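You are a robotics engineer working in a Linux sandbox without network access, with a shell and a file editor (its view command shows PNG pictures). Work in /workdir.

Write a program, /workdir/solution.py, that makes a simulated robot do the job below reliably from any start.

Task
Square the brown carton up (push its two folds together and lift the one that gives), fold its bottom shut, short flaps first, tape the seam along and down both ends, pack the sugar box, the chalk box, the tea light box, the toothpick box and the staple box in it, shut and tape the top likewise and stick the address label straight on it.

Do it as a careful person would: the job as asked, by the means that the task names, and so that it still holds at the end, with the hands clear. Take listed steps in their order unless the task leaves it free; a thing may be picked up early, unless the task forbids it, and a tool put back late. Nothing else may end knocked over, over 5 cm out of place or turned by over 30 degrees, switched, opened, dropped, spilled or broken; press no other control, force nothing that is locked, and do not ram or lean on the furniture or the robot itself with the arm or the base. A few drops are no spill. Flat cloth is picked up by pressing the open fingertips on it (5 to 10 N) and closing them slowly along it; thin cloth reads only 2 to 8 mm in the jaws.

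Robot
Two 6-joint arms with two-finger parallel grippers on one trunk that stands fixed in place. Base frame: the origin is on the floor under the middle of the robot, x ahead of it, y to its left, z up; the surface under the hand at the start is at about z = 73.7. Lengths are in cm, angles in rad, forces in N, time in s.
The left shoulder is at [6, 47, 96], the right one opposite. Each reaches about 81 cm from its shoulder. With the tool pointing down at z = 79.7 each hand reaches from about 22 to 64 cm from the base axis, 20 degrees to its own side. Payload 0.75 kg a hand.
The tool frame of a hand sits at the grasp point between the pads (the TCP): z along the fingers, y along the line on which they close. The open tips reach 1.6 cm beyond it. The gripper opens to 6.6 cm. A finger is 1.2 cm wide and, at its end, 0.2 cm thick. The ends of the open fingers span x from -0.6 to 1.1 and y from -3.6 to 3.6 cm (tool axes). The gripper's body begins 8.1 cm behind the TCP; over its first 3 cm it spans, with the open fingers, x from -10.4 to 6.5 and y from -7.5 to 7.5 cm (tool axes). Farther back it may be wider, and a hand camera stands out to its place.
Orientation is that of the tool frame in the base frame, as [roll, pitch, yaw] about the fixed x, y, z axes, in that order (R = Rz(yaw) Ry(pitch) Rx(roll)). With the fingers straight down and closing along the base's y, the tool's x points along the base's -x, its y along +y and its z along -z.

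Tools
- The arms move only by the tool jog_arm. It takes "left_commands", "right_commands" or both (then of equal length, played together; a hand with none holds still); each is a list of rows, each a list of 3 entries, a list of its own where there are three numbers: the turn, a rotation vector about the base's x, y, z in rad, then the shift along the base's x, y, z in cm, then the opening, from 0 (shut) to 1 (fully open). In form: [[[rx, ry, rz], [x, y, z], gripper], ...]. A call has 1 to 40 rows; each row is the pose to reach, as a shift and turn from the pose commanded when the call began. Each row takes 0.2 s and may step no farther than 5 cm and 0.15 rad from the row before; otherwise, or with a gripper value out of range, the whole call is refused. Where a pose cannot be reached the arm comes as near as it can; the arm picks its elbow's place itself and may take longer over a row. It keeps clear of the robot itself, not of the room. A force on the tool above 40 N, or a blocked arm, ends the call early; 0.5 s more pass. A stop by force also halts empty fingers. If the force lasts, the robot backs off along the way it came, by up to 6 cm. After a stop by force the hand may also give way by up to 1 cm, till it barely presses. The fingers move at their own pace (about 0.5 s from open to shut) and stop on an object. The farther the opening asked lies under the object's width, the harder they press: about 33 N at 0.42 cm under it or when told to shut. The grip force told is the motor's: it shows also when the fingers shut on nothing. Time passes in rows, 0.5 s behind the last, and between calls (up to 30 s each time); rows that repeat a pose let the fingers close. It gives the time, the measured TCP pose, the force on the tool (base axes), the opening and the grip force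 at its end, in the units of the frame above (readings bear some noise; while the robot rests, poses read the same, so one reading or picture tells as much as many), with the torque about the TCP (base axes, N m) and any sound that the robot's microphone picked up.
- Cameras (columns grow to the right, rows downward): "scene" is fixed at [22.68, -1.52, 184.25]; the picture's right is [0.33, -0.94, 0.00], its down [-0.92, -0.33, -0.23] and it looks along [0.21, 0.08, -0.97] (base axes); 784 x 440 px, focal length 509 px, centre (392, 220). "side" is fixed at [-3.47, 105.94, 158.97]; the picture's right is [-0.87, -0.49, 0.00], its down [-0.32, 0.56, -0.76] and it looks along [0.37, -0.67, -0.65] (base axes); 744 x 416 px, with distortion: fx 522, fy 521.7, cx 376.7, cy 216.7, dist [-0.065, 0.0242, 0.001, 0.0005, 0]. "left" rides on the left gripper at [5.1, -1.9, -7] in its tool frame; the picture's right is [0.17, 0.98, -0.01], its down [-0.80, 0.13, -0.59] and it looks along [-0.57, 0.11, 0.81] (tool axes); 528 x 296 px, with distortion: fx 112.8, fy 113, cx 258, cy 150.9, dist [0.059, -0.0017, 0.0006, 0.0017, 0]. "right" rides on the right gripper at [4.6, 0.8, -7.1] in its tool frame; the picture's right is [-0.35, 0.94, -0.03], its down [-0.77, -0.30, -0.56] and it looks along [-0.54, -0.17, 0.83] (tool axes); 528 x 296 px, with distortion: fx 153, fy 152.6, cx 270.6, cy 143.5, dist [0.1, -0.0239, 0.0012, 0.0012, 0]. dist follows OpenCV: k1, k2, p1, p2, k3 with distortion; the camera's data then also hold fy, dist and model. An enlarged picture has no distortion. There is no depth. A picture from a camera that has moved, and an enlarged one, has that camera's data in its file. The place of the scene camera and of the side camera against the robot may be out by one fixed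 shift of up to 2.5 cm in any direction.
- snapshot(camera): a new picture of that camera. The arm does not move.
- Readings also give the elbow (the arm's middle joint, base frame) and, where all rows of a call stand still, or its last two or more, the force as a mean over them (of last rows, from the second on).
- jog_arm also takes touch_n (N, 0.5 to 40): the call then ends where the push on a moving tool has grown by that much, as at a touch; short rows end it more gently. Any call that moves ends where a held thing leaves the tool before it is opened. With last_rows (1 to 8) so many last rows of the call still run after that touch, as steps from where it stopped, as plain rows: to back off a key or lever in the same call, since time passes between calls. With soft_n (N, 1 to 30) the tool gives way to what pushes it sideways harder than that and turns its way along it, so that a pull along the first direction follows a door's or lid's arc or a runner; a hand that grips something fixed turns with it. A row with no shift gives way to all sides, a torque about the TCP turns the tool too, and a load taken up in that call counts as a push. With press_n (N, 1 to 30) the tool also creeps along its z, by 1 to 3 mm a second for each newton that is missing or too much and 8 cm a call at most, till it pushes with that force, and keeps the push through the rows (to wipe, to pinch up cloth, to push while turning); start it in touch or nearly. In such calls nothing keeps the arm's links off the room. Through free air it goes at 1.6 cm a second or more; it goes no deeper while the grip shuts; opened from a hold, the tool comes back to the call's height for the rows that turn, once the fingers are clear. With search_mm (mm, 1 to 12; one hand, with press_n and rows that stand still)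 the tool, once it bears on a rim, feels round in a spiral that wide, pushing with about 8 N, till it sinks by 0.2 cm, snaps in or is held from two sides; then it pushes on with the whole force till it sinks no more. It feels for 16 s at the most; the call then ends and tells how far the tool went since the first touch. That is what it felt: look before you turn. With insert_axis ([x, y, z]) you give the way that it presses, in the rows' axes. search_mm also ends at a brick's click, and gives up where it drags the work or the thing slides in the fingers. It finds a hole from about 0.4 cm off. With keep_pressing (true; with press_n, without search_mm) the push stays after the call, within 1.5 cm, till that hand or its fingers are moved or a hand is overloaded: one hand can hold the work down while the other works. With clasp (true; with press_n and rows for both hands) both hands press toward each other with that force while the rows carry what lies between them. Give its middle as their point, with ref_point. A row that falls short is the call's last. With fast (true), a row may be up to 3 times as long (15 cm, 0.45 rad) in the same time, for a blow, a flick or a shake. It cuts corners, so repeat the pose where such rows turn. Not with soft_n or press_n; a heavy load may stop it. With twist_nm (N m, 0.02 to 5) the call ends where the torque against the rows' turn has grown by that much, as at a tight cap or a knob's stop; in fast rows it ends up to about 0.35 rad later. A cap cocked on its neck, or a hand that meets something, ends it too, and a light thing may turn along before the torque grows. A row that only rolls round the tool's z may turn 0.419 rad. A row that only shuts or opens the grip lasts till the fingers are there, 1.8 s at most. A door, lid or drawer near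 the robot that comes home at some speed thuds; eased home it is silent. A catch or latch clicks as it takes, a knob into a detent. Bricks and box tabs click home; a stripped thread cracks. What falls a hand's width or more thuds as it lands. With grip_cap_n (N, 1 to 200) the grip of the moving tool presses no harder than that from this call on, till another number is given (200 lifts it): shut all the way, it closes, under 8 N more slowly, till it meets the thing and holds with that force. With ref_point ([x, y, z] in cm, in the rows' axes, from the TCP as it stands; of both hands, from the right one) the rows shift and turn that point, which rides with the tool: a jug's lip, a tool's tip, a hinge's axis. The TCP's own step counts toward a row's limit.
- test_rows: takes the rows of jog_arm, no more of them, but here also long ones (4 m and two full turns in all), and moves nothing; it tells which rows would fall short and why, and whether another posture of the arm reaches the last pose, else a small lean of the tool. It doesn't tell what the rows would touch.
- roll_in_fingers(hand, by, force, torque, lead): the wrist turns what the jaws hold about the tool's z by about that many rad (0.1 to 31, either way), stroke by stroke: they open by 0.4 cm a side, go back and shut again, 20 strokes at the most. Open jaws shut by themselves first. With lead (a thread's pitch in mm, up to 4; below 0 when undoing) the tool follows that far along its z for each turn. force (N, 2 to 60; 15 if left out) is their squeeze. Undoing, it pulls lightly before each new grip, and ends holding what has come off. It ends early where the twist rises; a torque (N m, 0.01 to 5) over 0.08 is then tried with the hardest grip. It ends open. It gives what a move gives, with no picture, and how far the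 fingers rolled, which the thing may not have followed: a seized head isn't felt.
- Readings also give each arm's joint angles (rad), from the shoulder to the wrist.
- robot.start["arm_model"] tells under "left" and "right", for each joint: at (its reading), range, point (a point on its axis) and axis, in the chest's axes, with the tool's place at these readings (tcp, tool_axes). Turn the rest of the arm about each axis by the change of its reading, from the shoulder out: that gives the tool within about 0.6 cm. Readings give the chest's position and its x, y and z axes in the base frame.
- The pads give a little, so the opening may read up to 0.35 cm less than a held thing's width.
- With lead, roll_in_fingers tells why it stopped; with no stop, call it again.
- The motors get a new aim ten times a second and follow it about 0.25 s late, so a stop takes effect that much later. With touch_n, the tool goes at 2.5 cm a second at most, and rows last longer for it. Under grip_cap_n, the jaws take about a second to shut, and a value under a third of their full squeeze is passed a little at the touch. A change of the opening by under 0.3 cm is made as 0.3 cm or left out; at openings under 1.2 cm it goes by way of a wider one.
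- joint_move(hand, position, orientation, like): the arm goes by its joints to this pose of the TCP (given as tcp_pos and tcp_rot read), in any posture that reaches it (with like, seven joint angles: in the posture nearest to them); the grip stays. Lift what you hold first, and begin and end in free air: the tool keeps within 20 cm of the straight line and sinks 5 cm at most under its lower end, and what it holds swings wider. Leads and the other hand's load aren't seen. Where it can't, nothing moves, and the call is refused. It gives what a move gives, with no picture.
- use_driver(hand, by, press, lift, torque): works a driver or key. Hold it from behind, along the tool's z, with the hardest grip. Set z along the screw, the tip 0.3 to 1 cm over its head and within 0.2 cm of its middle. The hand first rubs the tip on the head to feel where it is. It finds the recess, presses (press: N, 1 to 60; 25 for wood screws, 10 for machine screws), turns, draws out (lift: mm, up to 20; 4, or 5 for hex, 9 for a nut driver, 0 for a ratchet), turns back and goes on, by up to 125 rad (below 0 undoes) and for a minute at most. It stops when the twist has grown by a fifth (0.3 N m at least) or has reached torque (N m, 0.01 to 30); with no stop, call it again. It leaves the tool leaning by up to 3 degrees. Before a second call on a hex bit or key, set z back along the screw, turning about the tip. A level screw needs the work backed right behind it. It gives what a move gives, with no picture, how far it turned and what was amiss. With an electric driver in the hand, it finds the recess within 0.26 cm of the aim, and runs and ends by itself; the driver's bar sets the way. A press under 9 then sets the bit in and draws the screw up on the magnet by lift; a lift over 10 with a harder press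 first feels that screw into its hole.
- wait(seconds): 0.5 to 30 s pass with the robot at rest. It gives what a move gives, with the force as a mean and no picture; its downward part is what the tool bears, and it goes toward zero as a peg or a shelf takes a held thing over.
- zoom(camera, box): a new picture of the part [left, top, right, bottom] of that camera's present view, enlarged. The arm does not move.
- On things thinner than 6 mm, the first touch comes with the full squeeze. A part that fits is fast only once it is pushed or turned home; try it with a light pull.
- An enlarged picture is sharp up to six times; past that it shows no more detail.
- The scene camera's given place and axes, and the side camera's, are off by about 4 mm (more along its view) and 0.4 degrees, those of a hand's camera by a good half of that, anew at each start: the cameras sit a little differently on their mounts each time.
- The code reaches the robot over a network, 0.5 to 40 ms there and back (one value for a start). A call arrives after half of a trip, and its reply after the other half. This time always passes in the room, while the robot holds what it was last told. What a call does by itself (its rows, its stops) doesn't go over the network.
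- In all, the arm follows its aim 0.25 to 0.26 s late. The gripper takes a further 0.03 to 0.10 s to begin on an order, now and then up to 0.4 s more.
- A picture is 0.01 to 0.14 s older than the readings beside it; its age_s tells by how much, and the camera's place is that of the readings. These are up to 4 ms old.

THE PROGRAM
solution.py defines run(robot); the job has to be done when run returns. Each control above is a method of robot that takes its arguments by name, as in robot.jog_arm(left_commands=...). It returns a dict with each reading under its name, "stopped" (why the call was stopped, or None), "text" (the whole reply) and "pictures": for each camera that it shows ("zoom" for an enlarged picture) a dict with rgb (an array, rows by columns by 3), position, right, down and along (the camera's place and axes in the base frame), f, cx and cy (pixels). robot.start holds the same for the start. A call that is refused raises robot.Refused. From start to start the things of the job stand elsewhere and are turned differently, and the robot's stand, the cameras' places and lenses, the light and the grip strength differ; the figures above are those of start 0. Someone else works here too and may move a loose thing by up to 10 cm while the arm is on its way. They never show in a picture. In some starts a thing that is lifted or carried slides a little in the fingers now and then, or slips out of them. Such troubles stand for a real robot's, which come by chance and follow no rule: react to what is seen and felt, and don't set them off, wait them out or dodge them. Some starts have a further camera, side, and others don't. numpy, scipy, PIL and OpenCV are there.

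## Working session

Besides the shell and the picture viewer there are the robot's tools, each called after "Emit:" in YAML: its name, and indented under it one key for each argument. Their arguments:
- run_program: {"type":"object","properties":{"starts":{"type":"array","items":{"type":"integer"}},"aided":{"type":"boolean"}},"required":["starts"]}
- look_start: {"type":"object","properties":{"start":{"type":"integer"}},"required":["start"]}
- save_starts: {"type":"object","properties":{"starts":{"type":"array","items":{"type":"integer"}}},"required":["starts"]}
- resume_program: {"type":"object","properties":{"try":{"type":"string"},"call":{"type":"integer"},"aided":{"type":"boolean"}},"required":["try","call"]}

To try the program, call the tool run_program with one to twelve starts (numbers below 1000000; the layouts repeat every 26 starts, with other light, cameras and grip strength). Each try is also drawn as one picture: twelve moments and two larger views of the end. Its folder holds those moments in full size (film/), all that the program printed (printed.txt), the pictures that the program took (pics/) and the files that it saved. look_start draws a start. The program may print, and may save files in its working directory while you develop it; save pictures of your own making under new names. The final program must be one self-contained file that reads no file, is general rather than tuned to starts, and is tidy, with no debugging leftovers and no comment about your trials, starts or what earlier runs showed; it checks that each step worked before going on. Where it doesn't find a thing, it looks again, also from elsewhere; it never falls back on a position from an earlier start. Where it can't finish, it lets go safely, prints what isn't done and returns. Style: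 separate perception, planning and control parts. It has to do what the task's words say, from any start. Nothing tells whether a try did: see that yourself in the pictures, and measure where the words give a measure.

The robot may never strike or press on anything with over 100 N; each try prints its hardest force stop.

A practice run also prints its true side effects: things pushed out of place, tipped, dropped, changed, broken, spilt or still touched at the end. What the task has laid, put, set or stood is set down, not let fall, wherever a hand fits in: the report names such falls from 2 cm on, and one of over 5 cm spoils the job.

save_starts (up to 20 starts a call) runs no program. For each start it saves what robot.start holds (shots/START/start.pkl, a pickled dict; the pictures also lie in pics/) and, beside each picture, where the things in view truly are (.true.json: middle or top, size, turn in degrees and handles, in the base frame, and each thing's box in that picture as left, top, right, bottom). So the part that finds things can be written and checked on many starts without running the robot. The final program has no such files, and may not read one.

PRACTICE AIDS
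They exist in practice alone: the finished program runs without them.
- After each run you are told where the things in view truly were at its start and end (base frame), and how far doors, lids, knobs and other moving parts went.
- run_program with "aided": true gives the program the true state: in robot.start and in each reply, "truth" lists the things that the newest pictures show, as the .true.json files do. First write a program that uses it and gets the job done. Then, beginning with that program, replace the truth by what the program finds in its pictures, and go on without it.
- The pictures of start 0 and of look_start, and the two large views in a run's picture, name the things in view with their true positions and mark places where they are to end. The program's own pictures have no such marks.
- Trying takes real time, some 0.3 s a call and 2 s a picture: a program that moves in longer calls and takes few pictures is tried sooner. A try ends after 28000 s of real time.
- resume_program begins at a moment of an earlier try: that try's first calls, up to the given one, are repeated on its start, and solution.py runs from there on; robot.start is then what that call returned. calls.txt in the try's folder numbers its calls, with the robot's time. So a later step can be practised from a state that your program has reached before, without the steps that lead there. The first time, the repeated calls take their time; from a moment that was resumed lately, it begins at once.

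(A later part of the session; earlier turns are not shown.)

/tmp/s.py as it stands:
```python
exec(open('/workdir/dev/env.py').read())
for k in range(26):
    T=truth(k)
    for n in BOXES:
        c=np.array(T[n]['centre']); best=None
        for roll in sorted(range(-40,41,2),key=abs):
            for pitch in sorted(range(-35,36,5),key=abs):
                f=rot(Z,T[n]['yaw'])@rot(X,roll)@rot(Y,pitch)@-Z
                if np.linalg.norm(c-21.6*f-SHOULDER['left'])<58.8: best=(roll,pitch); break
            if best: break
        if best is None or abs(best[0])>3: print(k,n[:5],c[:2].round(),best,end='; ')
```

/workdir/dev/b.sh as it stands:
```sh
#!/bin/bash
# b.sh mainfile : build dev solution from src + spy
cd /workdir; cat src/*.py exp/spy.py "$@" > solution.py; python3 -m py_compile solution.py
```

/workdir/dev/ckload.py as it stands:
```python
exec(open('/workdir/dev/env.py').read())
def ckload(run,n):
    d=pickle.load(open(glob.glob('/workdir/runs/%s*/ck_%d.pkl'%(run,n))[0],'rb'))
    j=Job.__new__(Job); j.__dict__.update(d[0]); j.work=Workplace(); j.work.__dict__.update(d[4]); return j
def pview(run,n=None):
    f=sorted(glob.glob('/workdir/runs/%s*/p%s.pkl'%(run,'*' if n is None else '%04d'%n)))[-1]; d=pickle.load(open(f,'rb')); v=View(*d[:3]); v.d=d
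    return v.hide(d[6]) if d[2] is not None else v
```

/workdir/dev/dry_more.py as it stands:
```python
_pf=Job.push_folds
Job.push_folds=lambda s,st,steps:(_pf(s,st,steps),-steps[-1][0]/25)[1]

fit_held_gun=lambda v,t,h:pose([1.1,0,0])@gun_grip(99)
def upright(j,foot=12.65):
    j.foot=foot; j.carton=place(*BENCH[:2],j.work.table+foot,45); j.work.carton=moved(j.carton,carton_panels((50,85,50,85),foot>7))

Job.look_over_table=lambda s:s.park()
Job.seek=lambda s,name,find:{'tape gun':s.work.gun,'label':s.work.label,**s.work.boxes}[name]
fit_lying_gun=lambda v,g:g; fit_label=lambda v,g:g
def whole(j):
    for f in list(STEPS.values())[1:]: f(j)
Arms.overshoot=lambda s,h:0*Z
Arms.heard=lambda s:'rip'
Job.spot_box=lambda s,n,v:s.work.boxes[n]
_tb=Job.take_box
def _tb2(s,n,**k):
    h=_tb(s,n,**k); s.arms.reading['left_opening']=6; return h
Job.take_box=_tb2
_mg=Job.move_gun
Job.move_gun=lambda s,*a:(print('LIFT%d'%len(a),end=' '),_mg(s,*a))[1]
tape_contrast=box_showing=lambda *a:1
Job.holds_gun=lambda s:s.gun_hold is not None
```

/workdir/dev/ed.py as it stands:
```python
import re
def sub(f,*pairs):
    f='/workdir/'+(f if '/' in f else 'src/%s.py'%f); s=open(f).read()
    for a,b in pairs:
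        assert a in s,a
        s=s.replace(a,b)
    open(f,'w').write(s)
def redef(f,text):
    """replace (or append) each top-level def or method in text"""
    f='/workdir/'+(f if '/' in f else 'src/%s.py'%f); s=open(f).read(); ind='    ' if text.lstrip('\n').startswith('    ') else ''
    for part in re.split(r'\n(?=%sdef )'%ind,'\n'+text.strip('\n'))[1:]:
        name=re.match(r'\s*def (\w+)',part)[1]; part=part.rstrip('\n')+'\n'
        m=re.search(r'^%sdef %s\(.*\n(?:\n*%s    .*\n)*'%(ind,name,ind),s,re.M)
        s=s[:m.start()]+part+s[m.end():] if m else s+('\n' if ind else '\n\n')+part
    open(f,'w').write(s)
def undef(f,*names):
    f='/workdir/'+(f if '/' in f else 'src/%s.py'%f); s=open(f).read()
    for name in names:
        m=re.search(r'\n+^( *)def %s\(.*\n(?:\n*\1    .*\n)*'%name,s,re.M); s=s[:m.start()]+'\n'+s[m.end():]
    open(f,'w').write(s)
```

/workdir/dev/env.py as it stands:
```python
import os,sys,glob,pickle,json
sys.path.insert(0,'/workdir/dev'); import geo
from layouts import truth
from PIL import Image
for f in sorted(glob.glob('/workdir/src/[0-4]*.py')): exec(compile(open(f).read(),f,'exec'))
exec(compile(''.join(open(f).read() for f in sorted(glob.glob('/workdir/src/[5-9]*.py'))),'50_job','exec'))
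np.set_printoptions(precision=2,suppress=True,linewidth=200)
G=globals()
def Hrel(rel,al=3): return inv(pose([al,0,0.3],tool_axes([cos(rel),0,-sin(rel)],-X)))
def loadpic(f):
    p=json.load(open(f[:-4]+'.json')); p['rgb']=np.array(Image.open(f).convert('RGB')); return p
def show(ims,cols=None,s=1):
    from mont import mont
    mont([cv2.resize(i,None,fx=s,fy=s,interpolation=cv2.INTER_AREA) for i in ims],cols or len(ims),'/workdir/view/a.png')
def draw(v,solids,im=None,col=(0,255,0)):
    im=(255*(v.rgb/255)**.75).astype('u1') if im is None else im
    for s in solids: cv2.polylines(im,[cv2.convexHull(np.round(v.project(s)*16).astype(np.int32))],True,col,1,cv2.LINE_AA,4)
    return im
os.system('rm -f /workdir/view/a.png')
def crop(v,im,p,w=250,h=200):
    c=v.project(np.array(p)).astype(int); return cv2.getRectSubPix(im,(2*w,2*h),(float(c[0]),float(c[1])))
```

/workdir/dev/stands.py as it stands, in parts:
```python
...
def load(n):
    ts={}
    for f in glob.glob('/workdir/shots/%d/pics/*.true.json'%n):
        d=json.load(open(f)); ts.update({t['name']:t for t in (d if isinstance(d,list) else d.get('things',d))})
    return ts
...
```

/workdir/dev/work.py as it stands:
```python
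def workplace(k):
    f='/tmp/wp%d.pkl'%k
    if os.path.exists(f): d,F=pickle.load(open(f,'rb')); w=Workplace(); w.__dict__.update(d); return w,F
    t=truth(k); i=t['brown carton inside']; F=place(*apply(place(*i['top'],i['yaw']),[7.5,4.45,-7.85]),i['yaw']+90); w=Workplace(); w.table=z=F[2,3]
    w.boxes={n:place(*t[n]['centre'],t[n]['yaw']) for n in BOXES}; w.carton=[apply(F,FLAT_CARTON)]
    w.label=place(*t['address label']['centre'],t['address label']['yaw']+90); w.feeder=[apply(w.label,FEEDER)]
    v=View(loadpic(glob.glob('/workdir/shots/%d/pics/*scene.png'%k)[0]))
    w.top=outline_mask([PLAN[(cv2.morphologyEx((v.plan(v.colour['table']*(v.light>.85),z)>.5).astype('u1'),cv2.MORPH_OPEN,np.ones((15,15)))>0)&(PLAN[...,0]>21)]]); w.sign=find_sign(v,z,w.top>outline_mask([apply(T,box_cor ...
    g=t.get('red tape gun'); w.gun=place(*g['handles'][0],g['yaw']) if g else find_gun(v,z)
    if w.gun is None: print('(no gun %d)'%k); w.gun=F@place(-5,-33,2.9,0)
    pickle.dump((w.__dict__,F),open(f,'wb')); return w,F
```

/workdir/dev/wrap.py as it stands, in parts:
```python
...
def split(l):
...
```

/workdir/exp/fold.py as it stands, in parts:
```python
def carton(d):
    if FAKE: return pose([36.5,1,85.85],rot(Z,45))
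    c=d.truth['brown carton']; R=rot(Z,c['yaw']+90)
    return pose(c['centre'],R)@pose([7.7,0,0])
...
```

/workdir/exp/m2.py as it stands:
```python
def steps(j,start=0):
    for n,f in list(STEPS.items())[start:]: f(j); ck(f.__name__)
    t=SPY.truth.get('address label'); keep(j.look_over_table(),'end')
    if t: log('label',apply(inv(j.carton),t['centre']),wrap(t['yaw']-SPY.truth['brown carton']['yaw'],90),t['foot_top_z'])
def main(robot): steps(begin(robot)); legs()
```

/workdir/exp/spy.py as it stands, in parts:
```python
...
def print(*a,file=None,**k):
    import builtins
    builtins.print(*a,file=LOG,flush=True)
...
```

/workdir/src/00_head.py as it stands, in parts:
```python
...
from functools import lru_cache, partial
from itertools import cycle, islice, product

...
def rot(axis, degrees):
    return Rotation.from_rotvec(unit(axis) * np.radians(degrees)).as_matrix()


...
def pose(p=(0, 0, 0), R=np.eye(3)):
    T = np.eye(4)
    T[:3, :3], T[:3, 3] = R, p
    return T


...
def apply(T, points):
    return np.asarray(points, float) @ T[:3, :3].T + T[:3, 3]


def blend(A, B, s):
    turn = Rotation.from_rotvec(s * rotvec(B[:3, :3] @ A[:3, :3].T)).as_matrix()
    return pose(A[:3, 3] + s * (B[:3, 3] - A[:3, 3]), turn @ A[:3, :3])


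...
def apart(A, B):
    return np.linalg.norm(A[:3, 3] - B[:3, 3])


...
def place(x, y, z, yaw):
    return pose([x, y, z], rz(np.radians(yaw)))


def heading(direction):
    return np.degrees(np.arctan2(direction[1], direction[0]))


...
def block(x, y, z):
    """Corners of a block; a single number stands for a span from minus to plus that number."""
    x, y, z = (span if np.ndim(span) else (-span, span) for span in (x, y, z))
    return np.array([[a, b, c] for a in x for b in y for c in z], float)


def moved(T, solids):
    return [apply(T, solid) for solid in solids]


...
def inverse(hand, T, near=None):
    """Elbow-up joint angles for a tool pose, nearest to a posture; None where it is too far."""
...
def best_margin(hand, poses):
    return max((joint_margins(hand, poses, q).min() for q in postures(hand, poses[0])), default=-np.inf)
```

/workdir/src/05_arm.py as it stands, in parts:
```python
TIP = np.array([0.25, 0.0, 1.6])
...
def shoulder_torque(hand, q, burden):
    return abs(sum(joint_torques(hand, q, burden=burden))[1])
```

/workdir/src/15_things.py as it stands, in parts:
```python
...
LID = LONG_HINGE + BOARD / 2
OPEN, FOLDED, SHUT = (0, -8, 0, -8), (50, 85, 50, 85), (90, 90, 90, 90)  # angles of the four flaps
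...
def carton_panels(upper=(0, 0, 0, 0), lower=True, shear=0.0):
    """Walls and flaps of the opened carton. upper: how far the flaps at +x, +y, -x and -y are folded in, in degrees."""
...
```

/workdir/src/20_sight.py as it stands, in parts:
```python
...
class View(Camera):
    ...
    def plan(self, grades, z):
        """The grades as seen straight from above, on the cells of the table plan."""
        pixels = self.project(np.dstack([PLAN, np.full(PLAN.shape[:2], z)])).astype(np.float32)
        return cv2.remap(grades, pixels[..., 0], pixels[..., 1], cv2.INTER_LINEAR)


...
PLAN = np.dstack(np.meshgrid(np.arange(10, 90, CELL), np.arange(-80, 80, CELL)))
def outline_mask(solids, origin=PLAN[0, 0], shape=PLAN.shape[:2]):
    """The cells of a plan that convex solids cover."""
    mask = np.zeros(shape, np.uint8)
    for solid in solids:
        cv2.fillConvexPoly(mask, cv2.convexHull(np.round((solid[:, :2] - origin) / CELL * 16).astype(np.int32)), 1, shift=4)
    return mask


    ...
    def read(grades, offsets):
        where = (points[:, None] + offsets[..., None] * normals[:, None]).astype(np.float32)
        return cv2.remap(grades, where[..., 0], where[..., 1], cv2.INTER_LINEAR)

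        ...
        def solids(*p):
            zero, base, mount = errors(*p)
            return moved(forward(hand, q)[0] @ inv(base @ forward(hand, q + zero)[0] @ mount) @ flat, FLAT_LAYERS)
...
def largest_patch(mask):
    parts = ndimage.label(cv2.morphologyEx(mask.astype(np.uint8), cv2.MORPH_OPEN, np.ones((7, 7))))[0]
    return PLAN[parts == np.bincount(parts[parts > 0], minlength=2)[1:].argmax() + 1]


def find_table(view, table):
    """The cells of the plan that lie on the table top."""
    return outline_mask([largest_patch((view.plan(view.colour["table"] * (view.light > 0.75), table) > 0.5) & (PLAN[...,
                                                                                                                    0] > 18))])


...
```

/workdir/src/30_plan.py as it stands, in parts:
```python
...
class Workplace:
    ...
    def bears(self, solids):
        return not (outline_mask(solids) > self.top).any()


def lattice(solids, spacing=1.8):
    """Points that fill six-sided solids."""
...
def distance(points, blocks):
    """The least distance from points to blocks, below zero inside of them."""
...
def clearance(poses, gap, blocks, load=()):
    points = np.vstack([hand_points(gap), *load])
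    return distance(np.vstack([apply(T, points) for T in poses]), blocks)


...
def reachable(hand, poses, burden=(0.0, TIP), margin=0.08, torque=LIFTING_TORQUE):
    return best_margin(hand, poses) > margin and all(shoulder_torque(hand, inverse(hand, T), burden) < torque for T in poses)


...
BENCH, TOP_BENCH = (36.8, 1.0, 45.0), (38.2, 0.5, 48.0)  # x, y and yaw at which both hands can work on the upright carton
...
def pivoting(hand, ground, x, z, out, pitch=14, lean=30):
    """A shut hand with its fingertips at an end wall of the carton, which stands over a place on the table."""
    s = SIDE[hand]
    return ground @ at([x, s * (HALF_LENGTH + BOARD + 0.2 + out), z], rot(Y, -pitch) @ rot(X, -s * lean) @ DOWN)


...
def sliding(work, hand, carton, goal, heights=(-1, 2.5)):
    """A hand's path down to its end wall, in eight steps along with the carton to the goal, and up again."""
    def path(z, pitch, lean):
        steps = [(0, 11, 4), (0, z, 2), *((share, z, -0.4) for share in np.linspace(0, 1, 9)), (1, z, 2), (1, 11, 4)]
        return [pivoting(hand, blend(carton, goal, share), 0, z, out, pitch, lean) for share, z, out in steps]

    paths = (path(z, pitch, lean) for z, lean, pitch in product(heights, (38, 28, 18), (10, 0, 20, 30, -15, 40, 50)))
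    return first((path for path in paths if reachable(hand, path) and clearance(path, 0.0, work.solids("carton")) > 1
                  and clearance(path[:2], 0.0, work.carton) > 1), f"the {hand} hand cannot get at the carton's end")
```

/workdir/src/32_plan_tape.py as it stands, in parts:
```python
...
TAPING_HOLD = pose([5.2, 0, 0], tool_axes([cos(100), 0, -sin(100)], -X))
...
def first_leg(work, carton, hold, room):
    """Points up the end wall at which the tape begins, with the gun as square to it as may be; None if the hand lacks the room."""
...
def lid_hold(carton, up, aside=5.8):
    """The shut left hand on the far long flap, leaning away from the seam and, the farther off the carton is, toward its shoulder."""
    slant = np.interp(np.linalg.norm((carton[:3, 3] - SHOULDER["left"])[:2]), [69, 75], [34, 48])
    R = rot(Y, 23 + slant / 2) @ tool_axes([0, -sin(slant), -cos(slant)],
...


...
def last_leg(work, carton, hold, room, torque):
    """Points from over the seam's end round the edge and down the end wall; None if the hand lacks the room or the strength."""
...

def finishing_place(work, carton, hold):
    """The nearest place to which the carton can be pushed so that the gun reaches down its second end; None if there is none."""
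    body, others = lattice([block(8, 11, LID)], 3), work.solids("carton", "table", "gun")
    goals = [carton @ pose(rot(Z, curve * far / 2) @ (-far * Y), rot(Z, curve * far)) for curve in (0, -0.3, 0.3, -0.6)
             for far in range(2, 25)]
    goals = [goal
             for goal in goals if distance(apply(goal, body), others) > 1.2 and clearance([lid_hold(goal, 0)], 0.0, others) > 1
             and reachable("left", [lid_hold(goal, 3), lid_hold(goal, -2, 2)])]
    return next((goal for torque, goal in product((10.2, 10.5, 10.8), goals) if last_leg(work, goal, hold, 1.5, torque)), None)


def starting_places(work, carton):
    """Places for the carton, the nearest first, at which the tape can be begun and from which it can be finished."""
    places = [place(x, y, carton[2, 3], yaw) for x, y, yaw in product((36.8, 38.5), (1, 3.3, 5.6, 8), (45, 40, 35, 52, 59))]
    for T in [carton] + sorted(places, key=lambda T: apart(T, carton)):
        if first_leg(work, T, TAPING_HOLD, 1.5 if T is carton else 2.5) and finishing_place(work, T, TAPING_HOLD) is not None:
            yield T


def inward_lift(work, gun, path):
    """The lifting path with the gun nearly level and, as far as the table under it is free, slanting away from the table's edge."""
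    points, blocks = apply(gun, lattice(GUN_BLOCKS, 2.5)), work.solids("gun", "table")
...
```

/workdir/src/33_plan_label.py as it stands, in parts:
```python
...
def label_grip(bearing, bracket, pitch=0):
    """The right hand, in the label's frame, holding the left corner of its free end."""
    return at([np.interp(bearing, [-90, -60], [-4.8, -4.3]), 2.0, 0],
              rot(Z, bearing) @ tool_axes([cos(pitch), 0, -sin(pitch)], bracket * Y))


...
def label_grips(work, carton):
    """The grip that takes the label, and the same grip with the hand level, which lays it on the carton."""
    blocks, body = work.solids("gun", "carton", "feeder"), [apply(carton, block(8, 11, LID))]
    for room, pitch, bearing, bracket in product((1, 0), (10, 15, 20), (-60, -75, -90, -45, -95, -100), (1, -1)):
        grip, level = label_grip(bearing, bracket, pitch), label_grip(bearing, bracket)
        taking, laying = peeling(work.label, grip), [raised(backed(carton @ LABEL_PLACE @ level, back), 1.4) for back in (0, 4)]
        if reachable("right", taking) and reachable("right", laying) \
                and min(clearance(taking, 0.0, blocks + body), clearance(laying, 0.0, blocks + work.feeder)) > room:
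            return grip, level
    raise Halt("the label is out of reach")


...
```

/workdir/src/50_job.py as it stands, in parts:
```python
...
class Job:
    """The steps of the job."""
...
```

```bash
cd /workdir && grep -n -A12 -E "^def (find_table|outline_mask|find_sign)|^PLAN" src/20_sight.py | cut -c1-170; cat > /tmp/a.py <<'E'
exec(open('/workdir/dev/ckload.py').read())
seen=set()
for f in sorted(glob.glob('/workdir/runs/1[23]*_start*/ck_*.pkl'))[::-1]:
    run=f.split('/')[-2]; k=int(run.split('start')[1].split('_')[0])
    if k in seen: continue
    seen.add(k)
    try: w=pickle.load(open(f,'rb'))[4]
    except Exception as e: continue
    hull=cv2.convexHull(PLAN[w['top']>0][:,:2].astype('f4')); print('%d:%.0f'%(k,cv2.pointPolygonTest(hull,BENCH[:2],True)),end=' ')
E
python3 /tmp/a.py
```

```text
91:PLAN = np.dstack(np.meshgrid(np.arange(10, 90, CELL), np.arange(-80, 80, CELL)))
92-
93-
94:def outline_mask(solids, origin=PLAN[0, 0], shape=PLAN.shape[:2]):
95-    """The cells of a plan that convex solids cover."""
96-    mask = np.zeros(shape, np.uint8)
97-    for solid in solids:
98-        cv2.fillConvexPoly(mask, cv2.convexHull(np.round((solid[:, :2] - origin) / CELL * 16).astype(np.int32)), 1, shift=4)
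99-    return mask
100-
101-
102-def stencil(solids, yaw):
103-    """The turned outline of solids round the middle cell of a small plan."""
104-    cells = int(np.linalg.norm(np.vstack(solids)[:, :2], axis=1).max() / CELL) + 2
105-    turned = [solid @ rz(np.radians(yaw)).T for solid in solids]
106-    return outline_mask(turned, -cells * CELL, (2 * cells + 1,) * 2).astype(np.float32)
--
346:def find_table(view, table):
347-    """The cells of the plan that lie on the table top."""
348-    return outline_mask([largest_patch((view.plan(view.colour["table"] * (view.light > 0.75), table) > 0.5) & (PLAN[...,
349-                                                                                                                    0] > 18))])
350-
351-
352:def find_sign(view, table, top):
353-    """A block over the instruction sign, if one stands at the back of the table."""
354-    white = ndimage.binary_fill_holes(view.plan(view.colour["white"], table) * top * (PLAN[..., 0] > 55) > 0.3)
355-    cells = largest_patch(white).astype(np.float32)
356-    if len(cells) * CELL ** 2 < 80:
357-        return []
358-    yaw = wrap(cv2.minAreaRect(cells)[2], 90)
359-    back, along = (cells @ rz(np.radians(yaw))[:2, :2]).T
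360-    foot = along[back < back.min() + 3]
361-    return [apply(place(0, 0, table, yaw) @ pose(back.min() * X, rot(Y, 22)), block((0, 8), (foot.min(), foot.max()), (0, 26)))]
362-
363-
364-class Sight:
73:11 60:15 55:11 35:14 33:12 32:13 31:9 30:8 51:13 47:11 45:14 34:15 29:11 28:13 27:11 26:9 19:14 25:13 20:11 17:3 14:12 10:8 24:13 23:11 22:9 18:14 16:10 15:14 13:11 12:9 9:14 7:12 6:14 5:9 4:8 11:10 
```

```bash
cd /workdir && ls runs/128_start17*/film | head -30; python3 - <<'E'
import cv2,glob,numpy as np
fs=sorted(glob.glob('/workdir/runs/128_start17*/film/*'))
ims=[cv2.resize(cv2.imread(fs[i]),(500,281)) for i in (3,4,6,7,9,11)]
cv2.imwrite('/workdir/view/a.png',np.vstack([np.hstack(ims[:3]),np.hstack(ims[3:])]))
E
```

```text
00_0s.png
01_45s.png
02_91s.png
03_142s.png
04_207s.png
05_311s.png
06_486s.png
07_683s.png
08_902s.png
09_1058s.png
10_1241s.png
11_1454s.png
```

View /workdir/view/a.png

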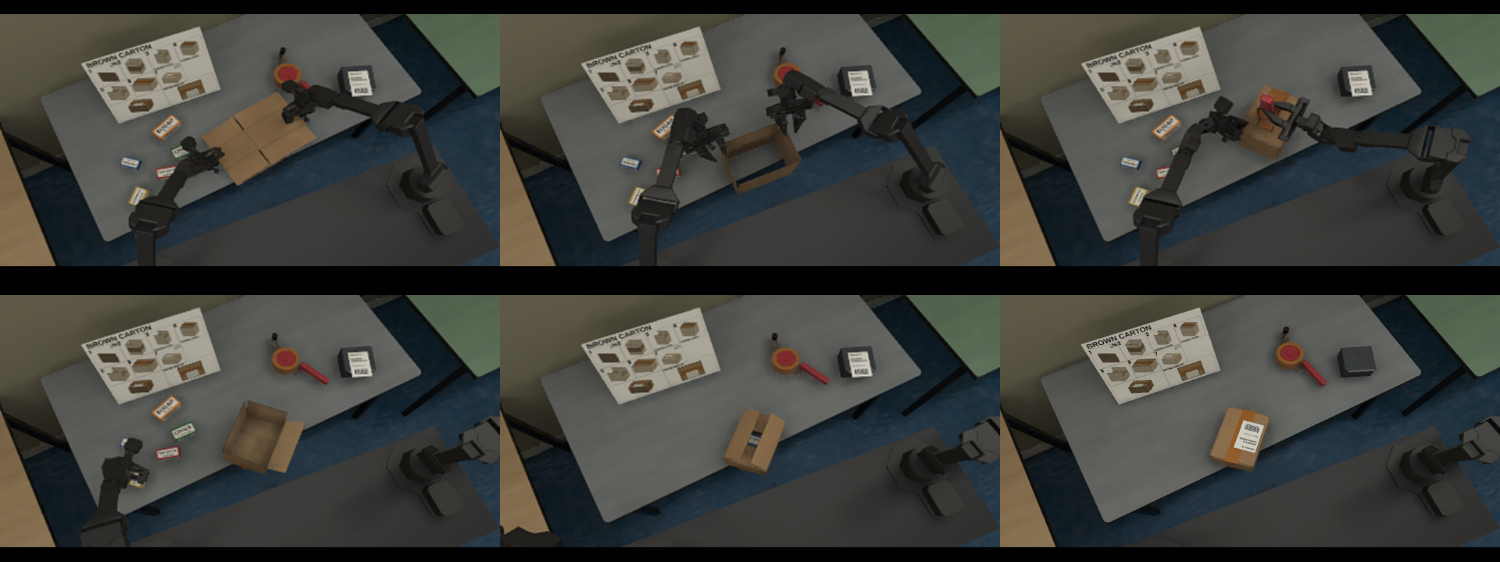

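```bash
cd /workdir && python3 - <<'E'
exec(open('/workdir/dev/ed.py').read())
redef('32_plan_tape','''def starting_places(work, carton):
    """Places for the carton, the nearest first, at which the tape can be begun and from which it can be finished."""
    body, others = lattice([block(8, 11, LID)], 3), work.solids("carton", "table")
    places = [place(x, y, carton[2, 3], yaw) for x, y, yaw in product((36.8, 38.5), (1, 3.3, 5.6, 8), (45, 40, 35, 52, 59))]
    aside = [place(x, y, carton[2, 3], yaw) for y, x, yaw in product(range(10, 25, 2), (37, 34), (45, 40, 35, 30))]
    aside = (T for T in aside if distance(apply(T, body), others) > 1.5 and work.bears([apply(T, block(4, 6, 0))]))
    for T in chain([carton], sorted(places, key=lambda T: apart(T, carton)), aside):
        if first_leg(work, T, TAPING_HOLD, 1.5 if T is carton else 2.5) and finishing_place(work, T, TAPING_HOLD) is not None:
            yield T
''')
sub('32_plan_tape',("for curve in (0, -0.3, 0.3, -0.6)\n             for far in range(2, 25)]","for curve in (0, -0.3, 0.3, -0.6, 0.6)\n             for far in range(2, 39)]"))
sub('00_head',("import cycle,","import chain, cycle,"))
sub('33_plan_label',("np.interp(bearing, [-90, -60], [-4.8, -4.3])","np.interp(bearing, [-90, -60, -20], [-4.8, -4.3, -5.0])"),("(-60, -75, -90, -45, -95, -100)","(-60, -75, -90, -45, -95, -100, -32, -20)"))
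redef('20_sight','''def find_table(view, table):
    """The cells of the plan that lie on the table top."""
    lit = view.plan(view.colour["table"] * (view.light > 0.75), table) > 0.5
    return outline_mask([largest_patch(lit & (PLAN[..., 0] > 18))])
''')
E
cat >> dev/dry_more.py <<'E'
_sc,_pc=Job.slide_carton,Job.push_carton
_f=lambda T:'%.0f,%.0f,%.0f'%(*T[:2,3],heading(T[:3,0]))
Job.slide_carton=lambda s,g,f:(print('S'+_f(g),end=' '),_sc(s,g,f))[1]
Job.push_carton=lambda s,g:(print('P'+_f(g),end=' '),_pc(s,g))[1]
E
time (python3 dev/dry2.py 'whole(j)' 38 92 > /tmp/d1.txt 2>&1 & python3 dev/dry2.py 'whole(j)' 41 > /tmp/d2.txt 2>&1; wait); cat /tmp/d1.txt /tmp/d2.txt | cut -c1-420
```

```text
P47,-9,45 S37,10,45 P55,-6,52 S41,6,53 LIFT0 38 464 calls 1223s
LIFT1 h7 P46,-8,45 P49,-10,48 S41,6,53 LIFT0 h4 92 512 calls 1325s upend/r/jump#84=(array([-1.55,  0.15,  1.69]), array([-0.93,  0.2 ,  1.08]))
P43,-5,50 P54,-11,60 Trying again: the right hand cannot get at the carton's end.
S41,6,53 Trying again: the right hand cannot get at the carton's end.
S41,6,53 Trying again: the right hand cannot get at the carton's end.
S41,6,53 FAIL [('whole', 12), ('tape_top', 927), ('persist', 80), ('<lambda>', 927), ('<lambda>', 26), ('slide_carton', 421)] Halt: the right hand cannot get at the carton's end
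41 390 calls 1028s press_lid/l/jump#354=(array([-0.82,  0.24,  0.51]), array([-1.38,  0.27,  1.07]))
real	1m37.426s
user	2m44.392s
sys	0m0.104s
```

```bash
cd /workdir && cat > /tmp/a.py <<'E'
exec(open('/workdir/dev/env.py').read()); exec(open('/workdir/dev/work.py').read())
w,F=workplace(41); w.boxes={}; w.gun=None; goal=place(41,6,w.table+LID,53)
for c in ((54,-11,60),(55,-6,52),(57,-7,52)):
  carton=place(c[0],c[1],w.table+LID,c[2]); w.carton=moved(carton,carton_panels(SHUT,False)); hand='right'; print(c)
  for z,lean in product((-1,2.5),(38,28,18,12)):
    row=[]
    for pitch in (10,20,30,40,50,60):
        steps = [(0, 11, 4), (0, z, 2), *((share, z, -0.4) for share in np.linspace(0, 1, 9)), (1, z, 2), (1, 11, 4)]
        p=[pivoting(hand, blend(carton, goal, share), 0, z_, out, pitch, lean) for share, z_, out in steps]
        m=best_margin(hand,p); tq=max(shoulder_torque(hand,inverse(hand,T),(0,TIP)) for T in p) if m>-9 else 99
        row.append('%5.2f/%4.1f/%4.1f'%(max(m,-9),clearance(p,0.0,w.solids('carton')),clearance(p[:2],0.0,w.carton)))
    print(z,lean,*row)
E
python3 /tmp/a.py
```

```text
(54, -11, 60)
-1 38 -9.00/ 4.0/ 2.0 -9.00/ 3.8/ 2.0 -9.00/ 2.8/ 2.0 -9.00/ 1.8/ 2.0 -9.00/ 1.6/ 2.0 -9.00/ 1.0/ 2.0
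-1 28 -9.00/ 4.0/ 2.0 -9.00/ 3.8/ 2.0 -9.00/ 2.5/ 2.0 -9.00/ 1.1/ 2.0 -9.00/ 0.3/ 1.7 -9.00/ 0.2/ 1.8
-1 18 -9.00/ 4.0/ 2.0 -9.00/ 3.9/ 2.0 -9.00/ 2.1/ 1.8 -9.00/ 0.5/ 0.8 -9.00/ 0.1/ 0.6  0.02/-0.0/ 0.8
-1 12 -9.00/ 4.1/ 1.5 -9.00/ 3.8/ 1.4 -9.00/ 2.1/ 1.1 -9.00/ 0.8/ 0.5  0.12/-0.4/ 0.2  0.11/-0.5/ 0.3
2.5 38 -9.00/ 7.3/ 2.0 -9.00/ 6.2/ 2.0 -9.00/ 4.9/ 2.0 -9.00/ 3.3/ 2.0 -9.00/ 2.0/ 2.0 -9.00/ 1.6/ 2.0
2.5 28 -9.00/ 7.5/ 2.0 -9.00/ 6.3/ 2.0 -9.00/ 4.8/ 2.0 -9.00/ 3.3/ 2.0 -9.00/ 1.9/ 2.0 -9.00/ 0.2/ 2.0
2.5 18 -9.00/ 7.5/ 2.0 -9.00/ 6.5/ 2.0 -9.00/ 4.8/ 2.0 -9.00/ 3.1/ 2.0 -9.00/ 1.3/ 2.0  0.10/ 0.2/ 2.0
2.5 12 -9.00/ 7.6/ 1.8 -9.00/ 6.6/ 1.7 -9.00/ 4.8/ 1.7 -9.00/ 3.0/ 1.6  0.19/ 1.4/ 1.4  0.19/ 0.2/ 1.4
(55, -6, 52)
-1 38 -9.00/ 4.0/ 2.0 -9.00/ 3.8/ 2.0 -9.00/ 3.7/ 2.0 -9.00/ 2.4/ 2.0 -9.00/ 2.0/ 2.0 -9.00/ 1.0/ 2.0
-1 28 -9.00/ 4.0/ 2.0 -9.00/ 3.8/ 2.0 -9.00/ 3.7/ 2.0 -9.00/ 2.0/ 2.0 -9.00/ 1.3/ 1.7 -0.10/ 1.2/ 1.8
-1 18 -9.00/ 4.0/ 2.0 -9.00/ 3.9/ 2.0 -9.00/ 3.6/ 1.8 -9.00/ 1.9/ 0.8  0.08/ 1.0/ 0.6  0.09/ 0.9/ 0.8
-1 12 -9.00/ 4.1/ 1.5 -9.00/ 3.9/ 1.4 -9.00/ 3.6/ 1.1  0.11/ 1.9/ 0.5  0.16/ 1.2/ 0.2  0.16/ 1.0/ 0.3
2.5 38 -9.00/ 7.5/ 2.0 -9.00/ 6.7/ 2.0 -9.00/ 5.6/ 2.0 -9.00/ 4.2/ 2.0 -9.00/ 2.7/ 2.0 -9.00/ 1.9/ 2.0
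2.5 28 -9.00/ 7.5/ 2.0 -9.00/ 6.9/ 2.0 -9.00/ 5.6/ 2.0 -9.00/ 4.2/ 2.0 -9.00/ 2.6/ 2.0 -0.01/ 1.2/ 2.0
2.5 18 -9.00/ 7.5/ 2.0 -9.00/ 7.1/ 2.0 -9.00/ 5.6/ 2.0 -9.00/ 4.1/ 2.0  0.15/ 2.5/ 2.0  0.17/ 0.9/ 2.0
2.5 12 -9.00/ 7.6/ 1.8 -9.00/ 7.3/ 1.7 -9.00/ 5.7/ 1.7  0.11/ 4.1/ 1.6  0.23/ 2.5/ 1.4  0.24/ 1.1/ 1.4
(57, -7, 52)
-1 38 -9.00/ 4.0/ 2.0 -9.00/ 3.8/ 2.0 -9.00/ 3.7/ 2.0 -9.00/ 2.7/ 2.0 -9.00/ 2.2/ 2.0 -9.00/ 1.0/ 2.0
-1 28 -9.00/ 4.0/ 2.0 -9.00/ 3.8/ 2.0 -9.00/ 3.7/ 2.0 -9.00/ 2.6/ 2.0 -9.00/ 2.0/ 1.7 -9.00/ 1.6/ 1.8
-1 18 -9.00/ 4.0/ 2.0 -9.00/ 3.9/ 2.0 -9.00/ 3.8/ 1.8 -9.00/ 2.2/ 0.8 -9.00/ 1.4/ 0.6  0.01/ 1.3/ 0.8
-1 12 -9.00/ 4.1/ 1.5 -9.00/ 3.9/ 1.4 -9.00/ 3.8/ 1.1 -9.00/ 2.2/ 0.5  0.09/ 1.6/ 0.2  0.10/ 1.4/ 0.3
2.5 38 -9.00/ 7.5/ 2.0 -9.00/ 6.9/ 2.0 -9.00/ 5.8/ 2.0 -9.00/ 4.5/ 2.0 -9.00/ 2.9/ 2.0 -9.00/ 2.2/ 2.0
2.5 28 -9.00/ 7.5/ 2.0 -9.00/ 7.1/ 2.0 -9.00/ 5.8/ 2.0 -9.00/ 4.4/ 2.0 -9.00/ 2.8/ 2.0 -9.00/ 1.9/ 2.0
2.5 18 -9.00/ 7.5/ 2.0 -9.00/ 7.4/ 2.0 -9.00/ 5.9/ 2.0 -9.00/ 4.4/ 2.0 -9.00/ 2.8/ 2.0  0.09/ 1.3/ 2.0
2.5 12 -9.00/ 7.6/ 1.8 -9.00/ 7.4/ 1.7 -9.00/ 5.9/ 1.7 -9.00/ 4.3/ 1.6  0.15/ 2.7/ 1.4  0.18/ 1.5/ 1.4
```

```bash
cd /workdir && python3 - <<'E'
exec(open('/workdir/dev/ed.py').read())
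sub('30_plan',("product(heights, (38, 28, 18),","product(heights, (38, 28, 18, 12),"))
redef('32_plan_tape','''def finishing_place(work, carton, hold):
    """The nearest place to which the carton can be pushed so that the gun reaches down its second end; None if there is none."""
    def workable(goal):
        return distance(apply(goal, body), others) > 1.2 and clearance([lid_hold(goal, 0)], 0.0, others) > 1 \\
            and reachable("left", [lid_hold(goal, 3), lid_hold(goal, -2, 2)]) \\
            and reachable("right", [pivoting("right", goal, 0, 2.5, 4, 50, 12)], margin=0.1)

    body, others = lattice([block(8, 11, LID)], 3), work.solids("carton", "table", "gun")
    goals = [carton @ pose(rot(Z, curve * far / 2) @ (-far * Y), rot(Z, curve * far))
             for curve, far in product((0, -0.3, 0.3, -0.6, 0.6), range(2, 39))]
    options = product((10.2, 10.5, 10.8), filter(workable, goals))
    return next((goal for torque, goal in options if last_leg(work, goal, hold, 1.5, torque)), None)
''')
E
time (python3 dev/dry2.py 'whole(j)' 38 19 > /tmp/d1.txt 2>&1 & python3 dev/dry2.py 'whole(j)' 41 22 > /tmp/d2.txt 2>&1; wait); cat /tmp/d1.txt /tmp/d2.txt | cut -c1-420; dev/b.sh exp/m2.py
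```

```text
P47,-9,45 S37,10,45 P55,-6,52 S41,6,53 LIFT0 38 464 calls 1223s
P46,-8,45 Trying again: the toothpick box cannot be taken from above.
Trying again: the toothpick box cannot be taken from above.
Trying again: the toothpick box cannot be taken from above.
Trying again: the toothpick box cannot be taken from above.
FAIL [('whole', 12), ('fill', 918), ('pack', 826), ('persist', 80), ('<lambda>', 826), ('fetch_box', 822)] Halt: the toothpick box cannot be taken from above
19 352 calls 904s
P43,-5,50 S34,14,40 P56,-8,49 S41,6,53 LIFT0 b6 41 474 calls 1253s push_carton/l/jump#358=(array([-0.88,  0.02,  0.89]), array([-0.24,  0.02,  0.25]))
b8 P46,-8,45 P49,-10,48 S41,6,53 b22 22 486 calls 1253s
real	2m43.685s
user	4m12.614s
sys	0m0.133s
```

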